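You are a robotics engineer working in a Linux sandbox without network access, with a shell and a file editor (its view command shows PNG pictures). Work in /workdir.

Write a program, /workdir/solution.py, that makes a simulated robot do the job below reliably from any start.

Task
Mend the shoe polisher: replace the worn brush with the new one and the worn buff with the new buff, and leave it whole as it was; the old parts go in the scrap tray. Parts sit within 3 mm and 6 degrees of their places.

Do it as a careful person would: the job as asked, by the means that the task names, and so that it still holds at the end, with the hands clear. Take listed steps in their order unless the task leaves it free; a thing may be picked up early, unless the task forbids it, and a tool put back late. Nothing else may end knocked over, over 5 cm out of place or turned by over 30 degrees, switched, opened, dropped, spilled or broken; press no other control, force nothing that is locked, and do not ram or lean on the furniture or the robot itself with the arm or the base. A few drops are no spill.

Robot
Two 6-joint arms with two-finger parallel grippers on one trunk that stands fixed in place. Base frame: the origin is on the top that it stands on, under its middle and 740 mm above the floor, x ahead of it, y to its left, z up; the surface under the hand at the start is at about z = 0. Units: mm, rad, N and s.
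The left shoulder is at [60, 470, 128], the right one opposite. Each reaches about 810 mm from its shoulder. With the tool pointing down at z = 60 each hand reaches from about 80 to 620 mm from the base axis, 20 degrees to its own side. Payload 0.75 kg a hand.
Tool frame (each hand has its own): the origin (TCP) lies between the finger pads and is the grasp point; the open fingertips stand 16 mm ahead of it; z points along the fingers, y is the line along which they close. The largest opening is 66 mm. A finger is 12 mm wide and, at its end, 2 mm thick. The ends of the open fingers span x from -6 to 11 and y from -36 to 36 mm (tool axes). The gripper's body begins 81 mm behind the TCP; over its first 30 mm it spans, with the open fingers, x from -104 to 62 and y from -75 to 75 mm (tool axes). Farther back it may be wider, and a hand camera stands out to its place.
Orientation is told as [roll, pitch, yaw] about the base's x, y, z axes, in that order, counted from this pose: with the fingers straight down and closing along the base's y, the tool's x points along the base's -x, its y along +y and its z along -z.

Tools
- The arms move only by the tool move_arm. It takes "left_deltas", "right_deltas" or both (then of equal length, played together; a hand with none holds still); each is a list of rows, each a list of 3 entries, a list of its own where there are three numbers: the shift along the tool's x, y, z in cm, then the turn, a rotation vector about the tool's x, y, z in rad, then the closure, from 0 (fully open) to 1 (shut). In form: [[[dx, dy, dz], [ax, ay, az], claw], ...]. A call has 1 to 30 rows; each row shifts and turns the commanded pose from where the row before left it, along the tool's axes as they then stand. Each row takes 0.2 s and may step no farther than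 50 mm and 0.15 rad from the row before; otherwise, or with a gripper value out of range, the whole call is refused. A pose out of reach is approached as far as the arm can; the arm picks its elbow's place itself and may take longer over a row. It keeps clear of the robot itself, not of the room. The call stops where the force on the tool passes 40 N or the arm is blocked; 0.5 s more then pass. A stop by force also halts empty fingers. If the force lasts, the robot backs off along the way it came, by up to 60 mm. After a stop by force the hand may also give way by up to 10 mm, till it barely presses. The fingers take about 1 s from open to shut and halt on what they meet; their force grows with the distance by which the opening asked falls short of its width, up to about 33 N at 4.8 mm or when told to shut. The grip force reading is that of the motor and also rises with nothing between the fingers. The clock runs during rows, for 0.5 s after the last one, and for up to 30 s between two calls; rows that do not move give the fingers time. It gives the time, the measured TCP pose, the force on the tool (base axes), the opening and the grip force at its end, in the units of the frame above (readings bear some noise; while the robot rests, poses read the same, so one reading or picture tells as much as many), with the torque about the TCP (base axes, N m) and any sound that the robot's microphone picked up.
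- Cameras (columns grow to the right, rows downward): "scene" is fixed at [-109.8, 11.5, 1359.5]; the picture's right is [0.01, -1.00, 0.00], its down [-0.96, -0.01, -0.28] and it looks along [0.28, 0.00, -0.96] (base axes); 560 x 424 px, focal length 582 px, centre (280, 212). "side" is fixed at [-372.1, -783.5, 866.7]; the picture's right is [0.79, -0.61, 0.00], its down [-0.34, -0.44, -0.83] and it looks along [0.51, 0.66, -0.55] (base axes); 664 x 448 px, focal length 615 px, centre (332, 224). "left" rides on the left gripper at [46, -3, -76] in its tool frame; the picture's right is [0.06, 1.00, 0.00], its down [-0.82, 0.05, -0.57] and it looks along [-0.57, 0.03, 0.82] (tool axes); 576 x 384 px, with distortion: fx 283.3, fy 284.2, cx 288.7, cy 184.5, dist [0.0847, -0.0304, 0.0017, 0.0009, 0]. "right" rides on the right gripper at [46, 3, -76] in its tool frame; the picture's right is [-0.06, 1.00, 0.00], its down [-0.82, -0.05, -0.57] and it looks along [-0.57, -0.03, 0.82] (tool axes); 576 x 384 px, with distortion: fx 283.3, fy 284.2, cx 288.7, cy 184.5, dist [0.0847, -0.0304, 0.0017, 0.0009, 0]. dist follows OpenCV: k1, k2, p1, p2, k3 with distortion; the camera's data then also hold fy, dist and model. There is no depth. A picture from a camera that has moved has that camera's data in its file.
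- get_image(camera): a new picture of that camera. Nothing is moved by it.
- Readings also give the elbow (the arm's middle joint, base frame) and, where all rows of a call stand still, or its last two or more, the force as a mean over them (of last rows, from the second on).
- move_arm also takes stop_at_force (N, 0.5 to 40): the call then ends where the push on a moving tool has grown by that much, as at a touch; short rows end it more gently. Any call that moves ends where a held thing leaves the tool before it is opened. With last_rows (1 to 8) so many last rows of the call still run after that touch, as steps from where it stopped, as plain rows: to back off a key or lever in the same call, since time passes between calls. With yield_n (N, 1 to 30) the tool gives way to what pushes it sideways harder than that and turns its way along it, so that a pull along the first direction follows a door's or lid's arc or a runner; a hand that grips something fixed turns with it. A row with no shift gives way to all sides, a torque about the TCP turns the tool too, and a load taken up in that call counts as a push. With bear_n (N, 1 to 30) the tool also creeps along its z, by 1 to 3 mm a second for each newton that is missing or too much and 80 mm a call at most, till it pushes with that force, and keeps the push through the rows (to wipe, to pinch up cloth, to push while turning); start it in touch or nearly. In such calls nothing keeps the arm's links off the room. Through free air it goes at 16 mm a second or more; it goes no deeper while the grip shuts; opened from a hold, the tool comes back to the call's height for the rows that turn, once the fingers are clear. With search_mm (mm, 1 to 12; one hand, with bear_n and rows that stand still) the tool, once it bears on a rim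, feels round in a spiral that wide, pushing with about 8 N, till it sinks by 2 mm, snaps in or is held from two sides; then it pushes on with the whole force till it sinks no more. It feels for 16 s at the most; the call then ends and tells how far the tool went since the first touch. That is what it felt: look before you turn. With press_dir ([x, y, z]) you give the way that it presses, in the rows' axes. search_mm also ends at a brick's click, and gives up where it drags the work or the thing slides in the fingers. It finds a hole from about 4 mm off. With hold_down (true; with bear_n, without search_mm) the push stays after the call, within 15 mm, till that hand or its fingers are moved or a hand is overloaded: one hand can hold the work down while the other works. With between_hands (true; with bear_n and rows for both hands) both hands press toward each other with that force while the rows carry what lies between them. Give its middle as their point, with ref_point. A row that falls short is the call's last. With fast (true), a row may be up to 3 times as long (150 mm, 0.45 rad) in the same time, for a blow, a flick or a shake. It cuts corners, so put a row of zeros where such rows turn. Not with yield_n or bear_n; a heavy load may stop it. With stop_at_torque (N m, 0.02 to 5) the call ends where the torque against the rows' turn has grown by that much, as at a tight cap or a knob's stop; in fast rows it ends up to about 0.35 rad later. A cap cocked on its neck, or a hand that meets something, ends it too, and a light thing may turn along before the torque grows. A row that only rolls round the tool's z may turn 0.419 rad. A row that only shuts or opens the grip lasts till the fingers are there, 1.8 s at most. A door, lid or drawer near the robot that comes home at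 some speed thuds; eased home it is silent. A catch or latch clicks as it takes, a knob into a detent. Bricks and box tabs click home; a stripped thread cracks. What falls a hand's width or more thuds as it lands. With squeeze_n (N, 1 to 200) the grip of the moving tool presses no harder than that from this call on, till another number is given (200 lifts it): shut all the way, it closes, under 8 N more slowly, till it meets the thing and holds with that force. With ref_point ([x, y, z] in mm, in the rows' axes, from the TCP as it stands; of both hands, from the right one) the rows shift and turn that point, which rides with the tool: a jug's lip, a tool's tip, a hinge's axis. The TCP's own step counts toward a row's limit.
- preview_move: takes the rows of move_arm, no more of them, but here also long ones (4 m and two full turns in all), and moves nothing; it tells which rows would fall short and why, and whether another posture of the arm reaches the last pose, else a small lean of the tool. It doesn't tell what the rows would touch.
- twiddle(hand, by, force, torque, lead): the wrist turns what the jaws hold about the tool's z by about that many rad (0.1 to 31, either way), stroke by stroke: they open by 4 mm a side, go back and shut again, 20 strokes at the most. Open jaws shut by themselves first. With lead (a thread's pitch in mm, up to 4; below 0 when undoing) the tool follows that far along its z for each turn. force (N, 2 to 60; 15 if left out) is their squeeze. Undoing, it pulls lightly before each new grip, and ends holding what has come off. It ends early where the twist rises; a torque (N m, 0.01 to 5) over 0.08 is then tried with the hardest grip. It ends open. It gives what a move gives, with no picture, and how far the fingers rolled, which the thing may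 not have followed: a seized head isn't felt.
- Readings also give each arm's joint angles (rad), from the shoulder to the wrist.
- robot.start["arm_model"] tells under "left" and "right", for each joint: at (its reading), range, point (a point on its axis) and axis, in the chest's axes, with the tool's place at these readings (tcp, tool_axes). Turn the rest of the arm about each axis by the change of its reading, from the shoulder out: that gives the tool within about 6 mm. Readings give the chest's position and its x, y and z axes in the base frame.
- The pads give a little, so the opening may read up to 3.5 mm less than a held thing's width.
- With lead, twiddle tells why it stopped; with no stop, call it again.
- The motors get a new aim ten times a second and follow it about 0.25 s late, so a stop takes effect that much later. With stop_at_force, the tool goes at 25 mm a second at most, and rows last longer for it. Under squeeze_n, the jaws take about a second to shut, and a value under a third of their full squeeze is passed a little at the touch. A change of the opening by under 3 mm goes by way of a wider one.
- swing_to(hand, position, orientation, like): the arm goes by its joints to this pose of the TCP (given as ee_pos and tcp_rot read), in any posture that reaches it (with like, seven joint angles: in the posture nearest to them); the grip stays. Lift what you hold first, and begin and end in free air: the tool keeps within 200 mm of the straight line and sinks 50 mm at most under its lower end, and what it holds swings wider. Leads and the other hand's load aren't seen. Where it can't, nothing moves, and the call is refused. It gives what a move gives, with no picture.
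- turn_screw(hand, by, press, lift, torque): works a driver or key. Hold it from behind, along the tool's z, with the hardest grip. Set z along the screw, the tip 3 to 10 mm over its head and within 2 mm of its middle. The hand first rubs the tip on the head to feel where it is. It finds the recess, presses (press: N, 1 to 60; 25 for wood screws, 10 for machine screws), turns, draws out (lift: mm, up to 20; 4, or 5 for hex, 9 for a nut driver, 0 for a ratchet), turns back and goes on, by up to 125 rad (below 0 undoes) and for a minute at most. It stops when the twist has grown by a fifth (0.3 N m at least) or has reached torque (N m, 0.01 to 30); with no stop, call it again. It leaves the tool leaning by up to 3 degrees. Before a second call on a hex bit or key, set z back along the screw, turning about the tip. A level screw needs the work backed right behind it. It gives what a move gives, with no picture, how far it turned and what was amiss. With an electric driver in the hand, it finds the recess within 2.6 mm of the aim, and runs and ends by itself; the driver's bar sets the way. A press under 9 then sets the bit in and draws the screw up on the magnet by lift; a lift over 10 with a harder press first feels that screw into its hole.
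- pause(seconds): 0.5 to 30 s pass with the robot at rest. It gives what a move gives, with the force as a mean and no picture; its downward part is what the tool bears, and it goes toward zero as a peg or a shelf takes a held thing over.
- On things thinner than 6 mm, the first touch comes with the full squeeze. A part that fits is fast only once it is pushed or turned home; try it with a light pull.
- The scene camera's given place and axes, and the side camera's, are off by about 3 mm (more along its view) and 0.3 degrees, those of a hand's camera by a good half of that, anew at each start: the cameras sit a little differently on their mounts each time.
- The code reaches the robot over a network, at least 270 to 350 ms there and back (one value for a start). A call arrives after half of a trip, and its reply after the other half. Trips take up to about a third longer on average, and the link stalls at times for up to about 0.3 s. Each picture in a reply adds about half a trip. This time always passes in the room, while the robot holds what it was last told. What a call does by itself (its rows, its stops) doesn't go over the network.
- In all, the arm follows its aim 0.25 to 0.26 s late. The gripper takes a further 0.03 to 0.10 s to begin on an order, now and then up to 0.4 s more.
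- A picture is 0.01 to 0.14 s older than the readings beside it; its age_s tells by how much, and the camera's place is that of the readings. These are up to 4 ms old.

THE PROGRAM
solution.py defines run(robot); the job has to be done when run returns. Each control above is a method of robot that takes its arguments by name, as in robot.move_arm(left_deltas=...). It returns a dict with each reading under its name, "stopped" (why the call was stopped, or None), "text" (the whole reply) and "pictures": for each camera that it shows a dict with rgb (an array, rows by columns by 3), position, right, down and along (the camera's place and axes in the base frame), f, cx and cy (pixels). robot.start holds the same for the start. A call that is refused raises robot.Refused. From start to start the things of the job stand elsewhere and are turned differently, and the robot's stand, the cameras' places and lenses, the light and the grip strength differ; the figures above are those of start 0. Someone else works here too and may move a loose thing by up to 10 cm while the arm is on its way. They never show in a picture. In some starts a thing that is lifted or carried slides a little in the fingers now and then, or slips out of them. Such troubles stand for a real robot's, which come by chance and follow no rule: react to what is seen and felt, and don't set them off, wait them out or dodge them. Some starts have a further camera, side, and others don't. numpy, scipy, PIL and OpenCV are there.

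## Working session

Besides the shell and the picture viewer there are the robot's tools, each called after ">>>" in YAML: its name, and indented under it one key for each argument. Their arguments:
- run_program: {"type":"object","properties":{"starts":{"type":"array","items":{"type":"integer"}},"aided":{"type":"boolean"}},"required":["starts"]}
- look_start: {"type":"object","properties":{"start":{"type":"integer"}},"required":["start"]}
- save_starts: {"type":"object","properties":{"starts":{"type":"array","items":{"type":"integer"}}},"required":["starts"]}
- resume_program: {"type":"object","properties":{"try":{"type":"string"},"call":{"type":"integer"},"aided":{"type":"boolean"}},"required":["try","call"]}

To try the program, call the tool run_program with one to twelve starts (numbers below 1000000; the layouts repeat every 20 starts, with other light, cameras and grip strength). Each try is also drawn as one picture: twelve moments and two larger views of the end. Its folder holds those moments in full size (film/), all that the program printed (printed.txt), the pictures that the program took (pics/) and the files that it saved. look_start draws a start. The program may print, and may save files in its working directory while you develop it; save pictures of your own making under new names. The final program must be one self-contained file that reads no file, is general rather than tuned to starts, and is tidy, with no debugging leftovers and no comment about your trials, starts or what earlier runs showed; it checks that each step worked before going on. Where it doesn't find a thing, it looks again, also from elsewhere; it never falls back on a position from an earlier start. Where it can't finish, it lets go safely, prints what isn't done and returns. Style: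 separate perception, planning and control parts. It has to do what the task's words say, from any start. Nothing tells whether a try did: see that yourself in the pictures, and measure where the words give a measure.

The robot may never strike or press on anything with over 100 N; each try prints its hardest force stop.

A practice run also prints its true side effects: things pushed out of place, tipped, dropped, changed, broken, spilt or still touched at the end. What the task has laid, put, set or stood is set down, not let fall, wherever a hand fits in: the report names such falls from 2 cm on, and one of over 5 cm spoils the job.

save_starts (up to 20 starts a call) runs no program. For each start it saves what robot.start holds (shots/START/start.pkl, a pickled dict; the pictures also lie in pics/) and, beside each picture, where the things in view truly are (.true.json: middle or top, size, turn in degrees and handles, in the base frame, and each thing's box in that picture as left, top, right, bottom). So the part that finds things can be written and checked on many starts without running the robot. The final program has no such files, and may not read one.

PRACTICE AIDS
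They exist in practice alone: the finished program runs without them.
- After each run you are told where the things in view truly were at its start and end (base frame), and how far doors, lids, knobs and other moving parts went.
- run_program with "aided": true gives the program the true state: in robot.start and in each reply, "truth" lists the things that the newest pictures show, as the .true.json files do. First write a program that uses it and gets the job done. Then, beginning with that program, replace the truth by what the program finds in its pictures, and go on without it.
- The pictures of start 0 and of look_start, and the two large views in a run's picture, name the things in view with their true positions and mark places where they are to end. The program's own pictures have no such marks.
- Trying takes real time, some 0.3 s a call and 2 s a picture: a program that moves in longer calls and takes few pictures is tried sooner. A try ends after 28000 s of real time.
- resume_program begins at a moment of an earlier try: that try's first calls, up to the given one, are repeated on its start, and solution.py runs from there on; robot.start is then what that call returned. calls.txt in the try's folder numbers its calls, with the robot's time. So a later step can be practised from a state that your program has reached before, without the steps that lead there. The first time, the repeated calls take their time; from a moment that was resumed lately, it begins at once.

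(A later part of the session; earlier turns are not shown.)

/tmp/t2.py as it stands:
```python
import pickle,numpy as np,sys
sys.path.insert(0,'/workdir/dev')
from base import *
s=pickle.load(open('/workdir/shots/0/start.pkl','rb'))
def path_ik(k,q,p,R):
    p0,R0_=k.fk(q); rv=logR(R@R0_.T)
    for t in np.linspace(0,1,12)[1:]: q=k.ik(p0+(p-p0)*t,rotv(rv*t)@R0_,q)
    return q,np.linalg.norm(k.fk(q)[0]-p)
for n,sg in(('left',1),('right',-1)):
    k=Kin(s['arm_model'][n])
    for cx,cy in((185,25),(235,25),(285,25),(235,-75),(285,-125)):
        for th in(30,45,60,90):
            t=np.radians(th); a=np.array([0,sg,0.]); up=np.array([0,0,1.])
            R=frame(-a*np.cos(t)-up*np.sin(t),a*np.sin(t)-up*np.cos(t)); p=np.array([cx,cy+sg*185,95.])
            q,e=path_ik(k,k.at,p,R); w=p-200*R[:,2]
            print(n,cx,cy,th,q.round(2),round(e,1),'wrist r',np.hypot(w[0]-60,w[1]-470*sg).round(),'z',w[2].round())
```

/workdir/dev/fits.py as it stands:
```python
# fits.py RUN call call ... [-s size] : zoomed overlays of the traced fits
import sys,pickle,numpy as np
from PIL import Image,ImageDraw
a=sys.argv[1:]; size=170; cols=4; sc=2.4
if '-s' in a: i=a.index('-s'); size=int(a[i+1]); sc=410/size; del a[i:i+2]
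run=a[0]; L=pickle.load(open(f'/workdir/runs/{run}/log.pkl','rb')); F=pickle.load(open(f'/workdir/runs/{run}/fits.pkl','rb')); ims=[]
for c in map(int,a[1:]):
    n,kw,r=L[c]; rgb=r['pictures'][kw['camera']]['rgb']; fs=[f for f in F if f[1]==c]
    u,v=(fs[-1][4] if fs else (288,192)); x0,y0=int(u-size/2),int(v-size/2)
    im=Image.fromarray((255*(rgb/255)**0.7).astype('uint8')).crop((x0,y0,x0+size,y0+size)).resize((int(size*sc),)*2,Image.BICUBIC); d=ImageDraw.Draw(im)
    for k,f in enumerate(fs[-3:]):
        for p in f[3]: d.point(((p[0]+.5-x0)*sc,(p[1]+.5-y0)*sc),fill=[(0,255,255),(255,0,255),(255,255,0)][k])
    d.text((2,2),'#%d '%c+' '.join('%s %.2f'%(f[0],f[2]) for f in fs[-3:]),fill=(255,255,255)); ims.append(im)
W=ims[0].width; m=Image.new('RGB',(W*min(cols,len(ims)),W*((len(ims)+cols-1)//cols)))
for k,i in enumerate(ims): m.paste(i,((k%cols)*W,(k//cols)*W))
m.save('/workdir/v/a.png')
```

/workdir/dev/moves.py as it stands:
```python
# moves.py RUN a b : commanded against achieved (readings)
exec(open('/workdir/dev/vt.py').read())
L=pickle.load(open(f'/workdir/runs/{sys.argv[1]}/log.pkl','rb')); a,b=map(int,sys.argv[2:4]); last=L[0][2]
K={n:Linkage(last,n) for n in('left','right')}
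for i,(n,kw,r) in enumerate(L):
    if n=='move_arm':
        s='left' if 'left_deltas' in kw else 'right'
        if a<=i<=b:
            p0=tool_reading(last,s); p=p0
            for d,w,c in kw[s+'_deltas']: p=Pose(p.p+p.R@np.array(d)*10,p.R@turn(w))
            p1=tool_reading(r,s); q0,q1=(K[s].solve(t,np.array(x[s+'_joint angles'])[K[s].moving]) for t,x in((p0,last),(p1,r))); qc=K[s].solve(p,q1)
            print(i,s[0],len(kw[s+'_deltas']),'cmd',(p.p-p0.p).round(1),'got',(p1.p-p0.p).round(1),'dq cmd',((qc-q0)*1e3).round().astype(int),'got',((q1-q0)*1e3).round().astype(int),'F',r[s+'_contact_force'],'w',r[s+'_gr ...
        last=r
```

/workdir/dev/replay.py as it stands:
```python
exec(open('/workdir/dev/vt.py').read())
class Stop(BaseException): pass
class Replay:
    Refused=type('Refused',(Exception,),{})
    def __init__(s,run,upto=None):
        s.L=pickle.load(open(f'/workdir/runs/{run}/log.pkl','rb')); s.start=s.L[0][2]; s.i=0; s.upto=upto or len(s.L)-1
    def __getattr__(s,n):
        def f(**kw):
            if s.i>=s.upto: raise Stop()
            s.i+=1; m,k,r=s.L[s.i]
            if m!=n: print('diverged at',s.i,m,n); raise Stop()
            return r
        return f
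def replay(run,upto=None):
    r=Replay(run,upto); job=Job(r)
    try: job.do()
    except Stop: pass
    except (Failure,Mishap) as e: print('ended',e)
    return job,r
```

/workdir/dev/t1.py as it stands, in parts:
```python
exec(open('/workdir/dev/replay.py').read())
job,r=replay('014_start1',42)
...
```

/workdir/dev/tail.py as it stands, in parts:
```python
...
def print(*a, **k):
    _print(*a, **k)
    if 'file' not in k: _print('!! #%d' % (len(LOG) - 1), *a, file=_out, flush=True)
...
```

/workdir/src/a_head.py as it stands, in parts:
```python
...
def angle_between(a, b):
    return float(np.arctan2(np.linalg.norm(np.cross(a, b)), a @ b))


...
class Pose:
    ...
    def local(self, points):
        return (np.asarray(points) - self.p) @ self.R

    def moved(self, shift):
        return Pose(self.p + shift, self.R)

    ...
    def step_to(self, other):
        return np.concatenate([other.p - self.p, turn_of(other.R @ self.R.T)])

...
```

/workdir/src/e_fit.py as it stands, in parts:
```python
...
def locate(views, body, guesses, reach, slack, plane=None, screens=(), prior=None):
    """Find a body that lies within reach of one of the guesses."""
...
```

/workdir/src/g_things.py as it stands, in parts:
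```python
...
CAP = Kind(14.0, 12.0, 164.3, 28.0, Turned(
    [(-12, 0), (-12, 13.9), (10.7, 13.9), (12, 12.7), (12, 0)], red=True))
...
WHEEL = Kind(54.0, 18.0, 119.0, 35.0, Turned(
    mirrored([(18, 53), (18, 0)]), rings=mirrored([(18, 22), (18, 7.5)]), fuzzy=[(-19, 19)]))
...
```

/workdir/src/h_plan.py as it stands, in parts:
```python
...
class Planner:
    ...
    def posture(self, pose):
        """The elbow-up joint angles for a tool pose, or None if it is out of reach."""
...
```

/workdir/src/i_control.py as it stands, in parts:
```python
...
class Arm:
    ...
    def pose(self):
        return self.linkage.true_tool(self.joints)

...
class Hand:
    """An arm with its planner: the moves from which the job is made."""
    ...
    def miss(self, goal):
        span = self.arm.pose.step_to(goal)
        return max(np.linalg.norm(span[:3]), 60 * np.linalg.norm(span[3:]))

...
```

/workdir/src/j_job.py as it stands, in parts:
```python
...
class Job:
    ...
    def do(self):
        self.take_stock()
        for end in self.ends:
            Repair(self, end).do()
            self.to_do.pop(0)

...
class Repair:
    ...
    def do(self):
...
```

```bash
cd /workdir && python3 dev/resid.py 015_start10 left 0 10; python3 dev/moves.py 015_start10 0 6; python3 - <<'E'
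import pickle
L=pickle.load(open('runs/015_start10/log.pkl','rb'))
print(L[4][2]['text'])
E
grep -h "snap" runs/015_*/trace.txt | cut -c1-100; cat dev/t2.py
```

```text
  1 move 19 last [ -49  -50   62    0  -13  -49] res [  31   -1   -7  -22    1   21] dq [-970 -959 1185   16 -246 -954] xyz [ 0.1  2.9 -2.1] w 66.0
  2 other                                        res [  31    1   -9  -20    2   19] dq [   0   -2    3   -2    0    2]
  4 move 21 last [  36   52  -57   -1    5   36] res [   1   11  -16   -2    3    4] dq [ 794 1100 -1197  -34   98  778] xyz [-1.1  1.4  1.3] w 66.0
  5 move 21 last [ -36  -52   56    1   -4  -36] res [  12    3  -14  -12    6    9] dq [-781 -1099 1195   39 -104 -768] xyz [-0.9  0.6 -3.4] w 66.0
1 l 19 cmd [  5.7 382.8  22.6] got [  5.8 385.7  20.5] dq cmd [-940 -960 1178   -6 -244 -933] got [-970 -959 1185   16 -246 -954] F [3.0, -0.3, 3.4] w 66.0 
2 r 11 cmd [ -26.4 -163.7   20.1] got [ -24.2 -163.4   20.6] dq cmd [-516 -284  201   -6   67 -512] got [-522 -279  196    2   64 -513] F [2.5, 0.6, 1.8] w 66.0 
4 l 21 cmd [  99.2 -375.9  -84.7] got [  97.2 -376.7  -87. ] dq cmd [  784  1094 -1193   -17    90   785] got [  794  1100 -1197   -34    98   778] F [-5.8, 7.5, -2.9] w 66.0 
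5 l 21 cmd [-94.5 374.   92.2] got [-96.2 372.7  87.3] dq cmd [ -778 -1091  1171    27   -90  -772] got [ -781 -1099  1195    39  -104  -768] F [3.3, -1.3, 2.0] w 66.0 
time: 14.0
left_ee_pos: [386.0, 66.6, 230.2]
left_tcp_rot: [0.014, -0.012, 0.005]
left_contact_force: [-5.8, 7.5, -2.9]
left_moment: [0.07, 0.06, -0.08]
left_grip_width: 66.0
left_gripper_force: 0.0
left_joint angles: [0.897, 0.719, 0.0, 0.457, -0.019, 1.969, 0.895]
left_elbow: [211.0, 280.0, 314.9]
right_ee_pos: [288.1, -440.4, 319.8]
right_tcp_rot: [0.003, 0.002, -0.005]
right_contact_force: [1.8, 1.0, 1.6]
right_moment: [0.0, -0.02, -0.05]
right_grip_width: 66.0
right_gripper_force: 0.1
right_joint angles: [0.126, -0.379, 0.0, 1.642, 0.003, 1.88, 0.133]
right_elbow: [4.9, -476.8, 428.9]
left joints allow a turn about the tool's z of: [3.84, -2.094]
chest position: [0.1, 0.2, 128.0]
chest axes: [[1.0, 0.0, 0.0], [0.0, 1.0, 0.0], [0.0, 0.0, 1.0]]
      #169 l lim 30 F [-8.9, 22.0, 8.5] w 27.1 ['heard: snap']
      #297 r lim 30 F [-5.5, -10.3, 3.7] w 27.1 ['heard: snap']
      #175 l lim 30 F [-13.9, 27.5, 13.0] w 26.8 ['heard: snap']
      #306 r lim 30 F [-6.4, -13.1, 4.8] w 26.9 ['heard: snap']
      #159 l lim 30 F [-5.3, 21.9, 11.4] w 26.9 ['heard: snap']
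      #303 r lim 30 F [1.1, 0.5, -0.5] w 26.2 ['heard: snap', 'stops so far: 1, the hardest at 40 N'
      #326 r lim 30 F [-3.5, -12.6, 7.2] w 27.8 ['heard: snap', 'stops so far: 1, the hardest at 40 
      #203 l lim 30 F [-7.8, 20.7, 7.6] w 27.0 ['heard: snap']
      #345 r lim 30 F [-7.7, -13.1, 4.6] w 25.8 ['heard: snap']
      #192 l lim 30 F [-7.5, 21.6, 11.6] w 27.0 ['heard: snap']
      #187 l lim 30 F [-6.5, 21.4, 8.0] w 26.9 ['heard: snap']
      #326 r lim 30 F [-8.6, -22.4, 10.3] w 26.9 ['heard: snap']
      #209 l lim 30 F [-7.5, 19.0, 8.1] w 27.3 ['heard: snap']
      #337 r lim 30 F [-4.2, -8.8, 2.2] w 27.0 ['heard: snap']
exec(open('/workdir/dev/vt.py').read())
ims=[]
for run,c in (('015_start10',3),('015_start18',46),('015_start18',145)):
    L=pickle.load(open(f'/workdir/runs/{run}/log.pkl','rb')); cam=L[c][1]['camera']; p=L[c][2]['pictures'][cam]; v=View(p,Stand(p))
    ims.append(draw(v,text=run))
    a=v.rgb*0.3
    for col,rgb in (('table',(90,90,90)),('brown',(200,100,0)),('yellow',(255,255,0)),('red',(255,0,60)),('green',(0,200,0))): a[v.coloured(col)]=rgb
    ims.append(Image.fromarray(a.astype('uint8')))
    if cam=='scene':
        for k,f in WHEEL_FIGURES.items(): r=f.find(v,62.5); print(k,r.score,r.pose and r.pose.p)
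sheet(ims[0::2]+ims[1::2],3)
```

View /workdir/v/a.png

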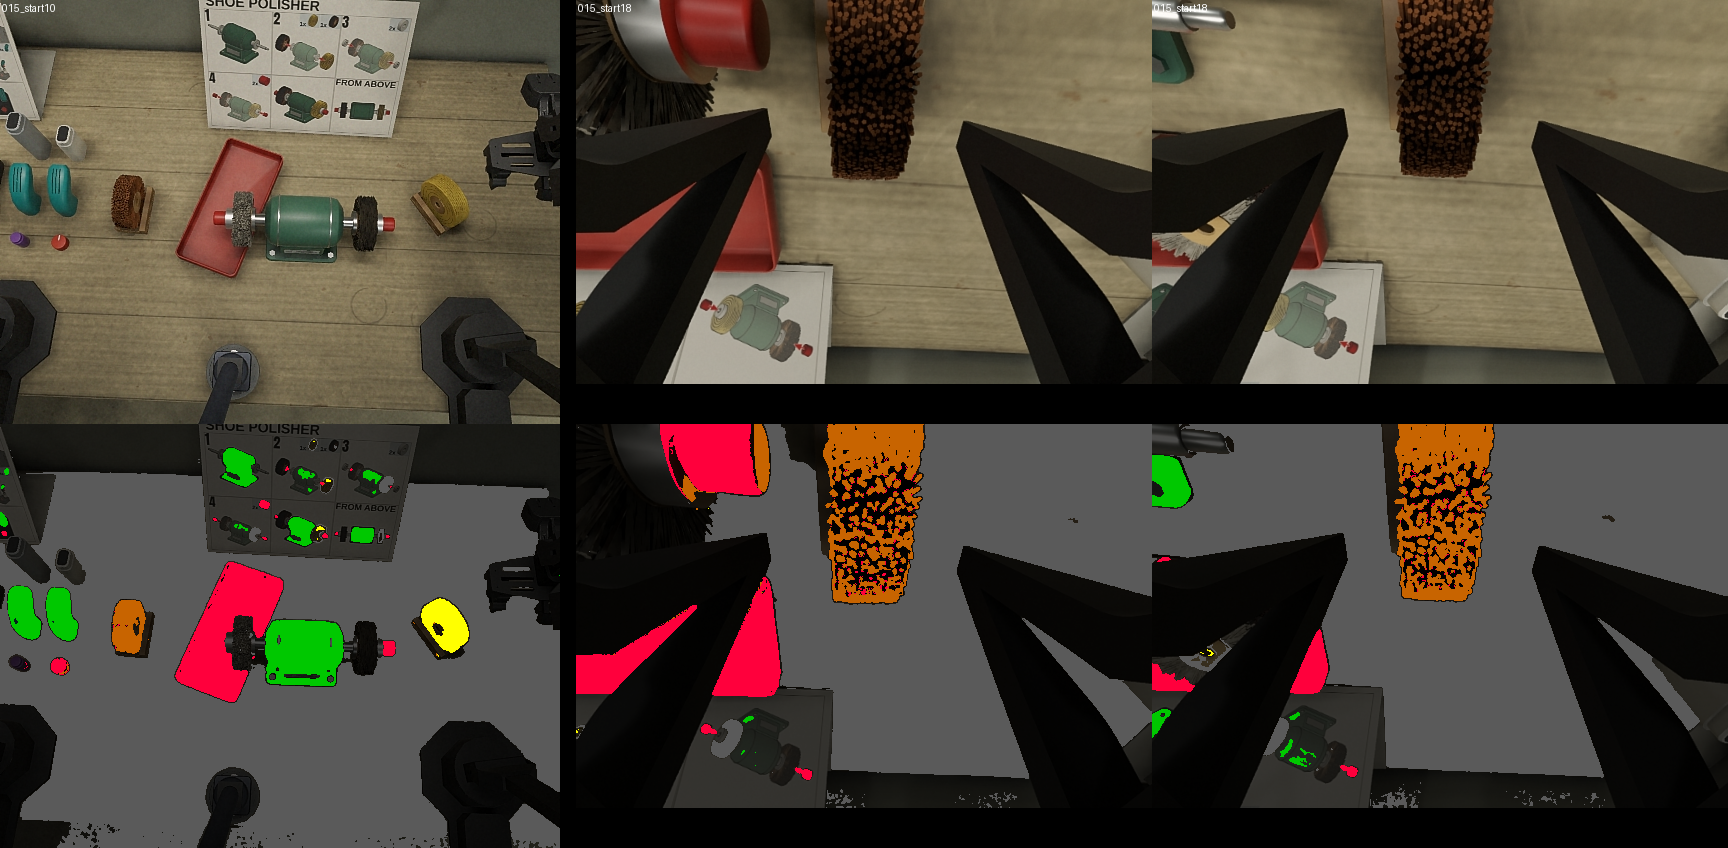

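```bash
cd /workdir && cat > /tmp/r.py <<'E'
exec(open('/workdir/dev/replay.py').read())
tr=Hand.travel
def t(s,goal):
    try: tr(s,goal)
    finally: print('goal',goal.p,'at',s.arm.pose.p,'miss',s.miss(goal),s.arm.joints, s.plan.posture(goal))
Hand.travel=t
job,r=replay('015_start10'); print(job.room.polisher.p)
print(r.L[4][2]['stopped'])
E
python3 /tmp/r.py
```

```text
goal [290.19 437.27 320.  ] at [289.3 442.9 317.5] miss 6.220653975442835 [ 0.1  -0.38  1.65  0.02  1.87  0.12] [ 0.14 -0.37  1.64  0.    1.88  0.14]
goal [ 290.01 -436.93  320.  ] at [ 289.7 -439.6  320.2] miss 2.699822602094261 [ 0.13 -0.38  1.64  0.    1.88  0.14] [ 0.14 -0.37  1.64  0.    1.88  0.14]
goal [400.77  78.39 230.  ] at [386.   66.6 230.2] miss 18.904478856638647 [ 0.9   0.72  0.46 -0.02  1.97  0.9 ] [0.85 0.72 0.46 0.   1.96 0.87]
ended the arm was held up on its way
[ 283.79 -123.39   95.  ]
None
```

```bash
cd /workdir && python3 - <<'E'
import pickle,glob,collections
C=collections.Counter()
for f in glob.glob('runs/01[345]*/log.pkl'):
    L=pickle.load(open(f,'rb'))
    for n,kw,r in L:
        if n=='move_arm' and r['stopped']:
            import re
            C[re.sub(r'\d+','N',r['stopped'])+' || '+re.sub(r'\d+','N',[l for l in r['text'].split('\n') if l.startswith('stopped')][0])]+=1
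for k,v in C.items(): print(v,k)
E
```

```text
16 stopped in row N (left hand): the force on the tool changed by as much as was asked; the commanded pose now lies on the row's line, as far along as the tool got || stopped in row N (left hand): the force on the tool changed by as much as was asked; the commanded pose now lies on the row's line, as far along as the tool got
1 stopped in row N (right hand): the force on the tool passed its limit at N N (the readings are from after the stop); the commanded pose is now the measured one || stopped in row N (right hand): the force on the tool passed its limit at N N (the readings are from after the stop); the commanded pose is now the measured one
3 stopped in row N (left hand): it sank and bears again, or is held from two sides; the commanded pose is now the measured one || stopped in row N (left hand): it sank and bears again, or is held from two sides; the commanded pose is now the measured one
7 stopped in row N (right hand): the force on the tool changed by as much as was asked; the commanded pose now lies on the row's line, as far along as the tool got || stopped in row N (right hand): the force on the tool changed by as much as was asked; the commanded pose now lies on the row's line, as far along as the tool got
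1 stopped in row N (right hand): the held thing left the tool; the commanded pose is now the measured one || stopped in row N (right hand): the held thing left the tool; the commanded pose is now the measured one
2 stopped in row N (right hand): it sank and bears again, or is held from two sides; the commanded pose is now the measured one || stopped in row N (right hand): it sank and bears again, or is held from two sides; the commanded pose is now the measured one
```

```bash
cd /workdir && sed -n '/mount buff cap/,$p' runs/015_start11/trace.txt | cut -c1-150 | grep -v "lim None" | head -30; python3 dev/fits.py 015_start11 295 307 310 320 -s 130
```

```text
#282 mount buff cap
    rest #286 fit 0.86 L212 P[  42.5 -155.7   10.6] a[ -1.  -0. 100.] d[ 0.6  0.3 -0.7] 0.3deg
      #290 r lim 15 F [-0.8, 0.0, 1.6] w 47.6 
    closed #291 buff cap w 26.9 miss [1.1 0.5 1.3] q [ 1.9  0.2  2.2 -0.6  1.  -0.8]
    hand #295 fit 0.74 L166 P[ 181.3 -165.4   92.4] a[  1. -99.  13.] d[-1.9 -0.4  1. ] 6.6deg
      #300 r lim 12 F [-1.7, -3.7, -0.5] w 26.9 
      #301 r lim 30 F [-4.0, -11.9, 6.2] w 26.9 
      #302 r lim 30 F [-5.4, -23.5, 10.2] w 26.9 
      #303 r lim 30 F [1.1, 0.5, -0.5] w 26.2 ['heard: snap', 'stops so far: 1, the hardest at 40 N', 'stopped in row 4 (right hand): the force on the
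    pushed True [-2.9 -0.7 -3.1] play [5. 8. 5. 2. 1. 1.] bias [-11.  10.  -3.   9.  24. -23.]
    shaft #307 fit 0.67 L221 P[ 181.1 -142.5   93.9] a[   1. -100.   -1.] d[-0.9 -0.8  3.4] 0.4deg
!! #307 Trying again: the buff cap is not in its place.
#307 mount buff cap
    shaft #310 fit 0.79 L241 P[ 180.8 -142.5   94.4] a[   1. -100.   -0.] d[-0.4 -0.5  3.5] 0.4deg
      #313 r lim 15 F [-0.1, -0.8, 1.6] w 48.1 ['stops so far: 1, the hardest at 40 N']
    closed #318 buff cap w 27.8 miss [-1.3 -0.2 -0.3] q [ 1.1 -0.2  2.3  0.5  0.6 -0.9]
      #319 r lim 30 F [1.8, 3.4, 0.1] w 27.8 ['stops so far: 1, the hardest at 40 N']
    hand #320 fit 0.85 L190 P[ 181.4 -160.    94.6] a[  1. -99. -10.] d[-0.4 -0.1 -0.3] 5.7deg
      #325 r lim 12 F [-1.7, -3.0, 0.7] w 27.8 ['stops so far: 1, the hardest at 40 N']
      #326 r lim 30 F [-3.5, -12.6, 7.2] w 27.8 ['heard: snap', 'stops so far: 1, the hardest at 40 N']
    pushed True [-0.3 -0.6 -1.1] play [5. 8. 6. 2. 4. 1.] bias [-11.  -5.   3.  15. -17. -12.]
    shaft #330 fit 0.81 L241 P[ 180.8 -137.9   94.7] a[   0. -100.    0.] d[-0.1 -0.5 -1.2] 0.1deg
real 737
```

View /workdir/v/a.png

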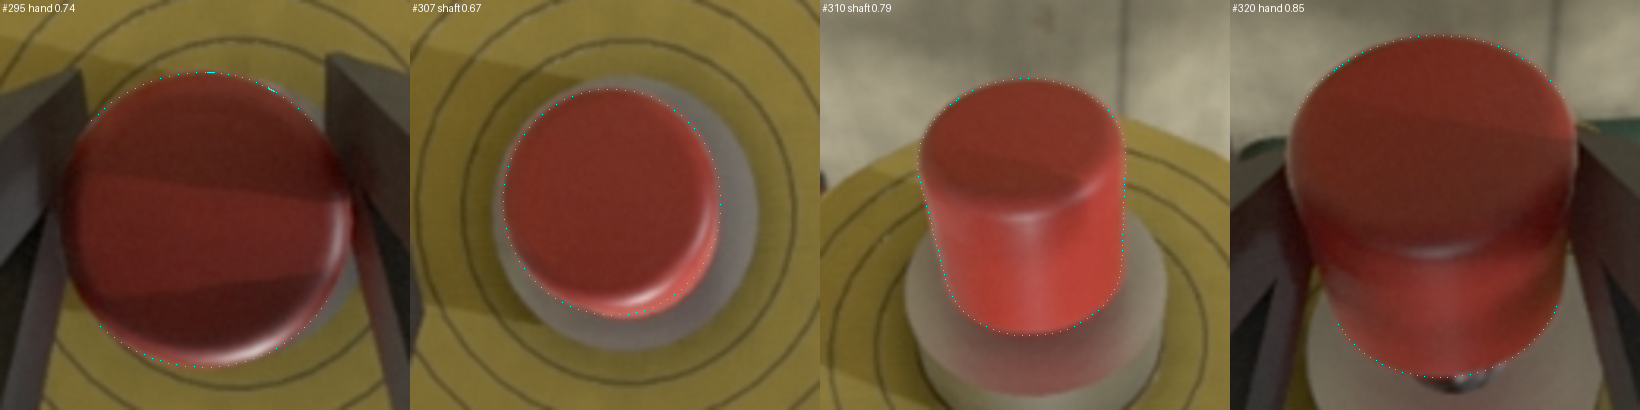

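```bash
cd /workdir && mkdir -p /tmp/old && cp -r src /tmp/old/ && cat > /tmp/r.py <<'E'
exec(open('/workdir/dev/replay.py').read())
old=find_in_hand; CASES=[]
def fih(view,kind,expected,screens=()):
    r=old(view,kind,expected,screens)
    if kind is not WHEEL:
        g=[expected.moved(view.pose.axis*d) for d in(0,-4,4)]
        f=locate([view],kind.body,g,10,[3,0.8,3,0.02,0.02,0.01],None,screens,expected)
        s=lambda f:'%.2f d%s %5.1fdeg'%(f.score,expected.local(f.pose.p).round(1),np.degrees(expected.step_to(f.pose)[3:]@expected.R[:,1]))
        print(run,R.i,'cap' if kind is CAP else 'spa','view %2.0f'%np.degrees(angle_between(expected.axis,view.pose.p-expected.p)),'loose',s(r),'firm',s(f),flush=True)
    return r
find_in_hand=fih
for run in sys.argv[1:]:
    R=Replay(run); job=Job(R)
    try: job.do()
    except (Stop,Failure,Mishap): pass
E
(python3 /tmp/r.py 015_start0 015_start1 015_start2 > /tmp/o1.txt &  python3 /tmp/r.py 015_start3 015_start5 015_start11 015_start18 > /tmp/o2.txt; wait); grep view /tmp/o1.txt /tmp/o2.txt -h
```

```text
015_start0 57 cap view 34 loose 0.82 d[ 0.6 -0.6 -0.7]   2.9deg firm 0.81 d[ 0.1 -0.6 -1.3]   0.1deg
015_start0 74 spa view 31 loose 0.66 d[-0.2  0.2 -1.9]   0.3deg firm 0.66 d[-0.2  0.2 -1.8]   0.2deg
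015_start0 142 spa view  2 loose 0.76 d[-0.  -0.2 -0.6]  -0.2deg firm 0.76 d[-0.  -0.2 -0.5]  -0.0deg
015_start0 166 cap view  3 loose 0.78 d[-0.4 -0.5  1.1]   0.3deg firm 0.78 d[-0.4 -0.5  1. ]  -0.0deg
015_start0 186 cap view 32 loose 0.84 d[ 0.6 -0.2 -0.6]   2.0deg firm 0.83 d[ 0.3 -0.2 -0.9]   0.1deg
015_start0 207 spa view 30 loose 0.68 d[ 1.   0.  -0.9]  -0.4deg firm 0.68 d[ 0.9  0.  -1. ]  -0.3deg
015_start0 272 spa view  2 loose 0.69 d[-1.1 -0.7 -0.4]   1.7deg firm 0.70 d[-1.  -0.7 -0.5]   0.1deg
015_start0 291 cap view  2 loose 0.75 d[-0.9 -0.4  0.6]   0.3deg firm 0.76 d[-0.8 -0.4  0.6]  -0.0deg
015_start1 57 cap view 32 loose 0.76 d[ 0.5 -1.5  0.3]   1.3deg firm 0.75 d[ 0.2 -1.4  0.1]   0.1deg
015_start1 76 spa view 30 loose 0.60 d[-1.6 -0.2  0.8]   0.3deg firm 0.60 d[-1.6 -0.2  0.8]   0.2deg
015_start1 148 spa view  2 loose 0.75 d[ 1.4  0.5 -1.1]   1.3deg firm 0.75 d[ 1.4  0.5 -1.1]   0.1deg
015_start2 56 cap view 32 loose 0.78 d[ 0.7 -0.6  0.6]   1.6deg firm 0.78 d[ 0.4 -0.6  0.3]   0.0deg
015_start2 76 spa view 30 loose 0.57 d[-0.8  0.9 -0.1]  -0.4deg firm 0.57 d[-0.8  0.9 -0.1]  -0.3deg
015_start2 149 spa view  3 loose 0.74 d[-0.7  1.2 -1.2]   0.7deg firm 0.75 d[-0.7  1.2 -1.3]   0.0deg
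015_start2 156 spa view  3 loose 0.74 d[-0.3 -0.4  0.8]  -0.2deg firm 0.73 d[-0.3 -0.4  0.8]  -0.0deg
015_start2 163 spa view  3 loose 0.76 d[ 0.3 -0.2  0.2]  -4.2deg firm 0.73 d[ 0.1 -0.2  0.1]  -0.5deg
015_start3 56 cap view 32 loose 0.68 d[1.5 0.9 0.5]   3.0deg firm 0.68 d[ 0.9  0.9 -0.2]   0.1deg
015_start3 85 spa view 31 loose 0.65 d[ 0.8  0.5 -1.2]   0.1deg firm 0.65 d[ 0.9  0.5 -1.2]   0.1deg
015_start3 159 spa view  2 loose 0.76 d[-1.8 -0.1 -0.6]   0.3deg firm 0.76 d[-1.8 -0.1 -0.6]   0.0deg
015_start3 182 cap view  2 loose 0.76 d[-0.8 -0.1  0.4]   0.1deg firm 0.76 d[-0.8 -0.1  0.4]  -0.0deg
015_start3 209 cap view 32 loose 0.84 d[-0.6  1.1 -0.5]  -0.3deg firm 0.84 d[-0.6  1.1 -0.4]   0.1deg
015_start3 227 spa view 31 loose 0.68 d[-0.6  0.3 -1. ]  -0.1deg firm 0.68 d[-0.6  0.3 -1. ]  -0.1deg
015_start3 297 spa view  3 loose 0.67 d[-0.6  0.4 -0.4]   1.7deg firm 0.68 d[-0.5  0.4 -0.5]   0.1deg
015_start3 320 cap view  2 loose 0.73 d[-0.3 -0.5  0.6]  -0.1deg firm 0.73 d[-0.3 -0.5  0.6]  -0.0deg
015_start5 68 cap view 32 loose 0.72 d[0.6 1.2 1.5]   3.5deg firm 0.71 d[-0.1  1.2  0.6]   0.1deg
015_start5 91 spa view 31 loose 0.65 d[ 0.3  1.  -0.2]  -0.1deg firm 0.65 d[ 0.3  1.  -0.2]  -0.1deg
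015_start5 174 spa view  9 loose 0.77 d[-0.5 -0.2  0.1]  -3.0deg firm 0.79 d[-0.7 -0.2 -0.5]  -0.3deg
015_start5 202 cap view  3 loose 0.75 d[-1.9  0.1  0.5]   6.7deg firm 0.74 d[-0.9  0.1 -0.4]  -0.0deg
015_start5 229 cap view 33 loose 0.84 d[ 0.3 -0.5  0.3]   3.8deg firm 0.83 d[-0.5 -0.5 -0.5]   0.1deg
015_start5 250 spa view 30 loose 0.67 d[-1.5 -0.5 -1. ]   2.2deg firm 0.67 d[-1.4 -0.6 -0.9]   1.9deg
015_start5 317 spa view  1 loose 0.63 d[ 0.4 -1.6  0.8]  -1.9deg firm 0.62 d[ 0.3 -1.5  0.7]  -0.2deg
015_start11 54 cap view 32 loose 0.81 d[-0.6 -0.4 -0.6]   1.7deg firm 0.80 d[-0.9 -0.4 -0.9]   0.1deg
015_start11 70 spa view 31 loose 0.56 d[-0.9 -1.6 -1.2]   0.1deg firm 0.57 d[-0.8 -1.6 -1.1]   0.0deg
015_start11 133 spa view  2 loose 0.75 d[0.7 1.  0.1]  -1.0deg firm 0.75 d[0.7 1.  0.1]  -0.1deg
015_start11 155 cap view  3 loose 0.74 d[-0.1  0.4 -0. ]  -1.3deg firm 0.74 d[-0.3  0.4  0.5]  -0.0deg
015_start18 75 cap view 34 loose 0.68 d[0.7 0.2 0.3]   3.1deg firm 0.69 d[ 0.1  0.2 -0.3]   0.0deg
015_start18 95 spa view 33 loose 0.78 d[-1.2 -0.3 -1. ]   0.2deg firm 0.78 d[-1.2 -0.3 -1. ]   0.1deg
015_start18 179 spa view  2 loose 0.74 d[ 0.6 -0.7 -0.9]  -1.1deg firm 0.75 d[ 0.6 -0.7 -0.8]  -0.1deg
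015_start18 200 cap view  2 loose 0.77 d[-0.5  0.1 -0.2]  -0.1deg firm 0.77 d[-0.6  0.1 -0.2]  -0.0deg
015_start18 222 cap view 33 loose 0.86 d[ 0.4  0.3 -0.6]   2.1deg firm 0.86 d[-0.1  0.3 -1. ]   0.1deg
015_start18 243 spa view 32 loose 0.62 d[-0.1  0.1 -1.4]  -0.1deg firm 0.62 d[-0.1  0.1 -1.4]  -0.1deg
015_start18 311 spa view  2 loose 0.67 d[-1.  -1.   0.2]   0.5deg firm 0.67 d[-1.  -1.   0.2]   0.1deg
015_start18 332 cap view  3 loose 0.70 d[ 0.6 -0.4  0.2]  -1.2deg firm 0.70 d[ 0.4 -0.4  0.3]  -0.0deg
015_start18 339 cap view  2 loose 0.72 d[0.6 0.1 0.3]  -1.4deg firm 0.71 d[0.4 0.2 0.3]  -0.0deg
```

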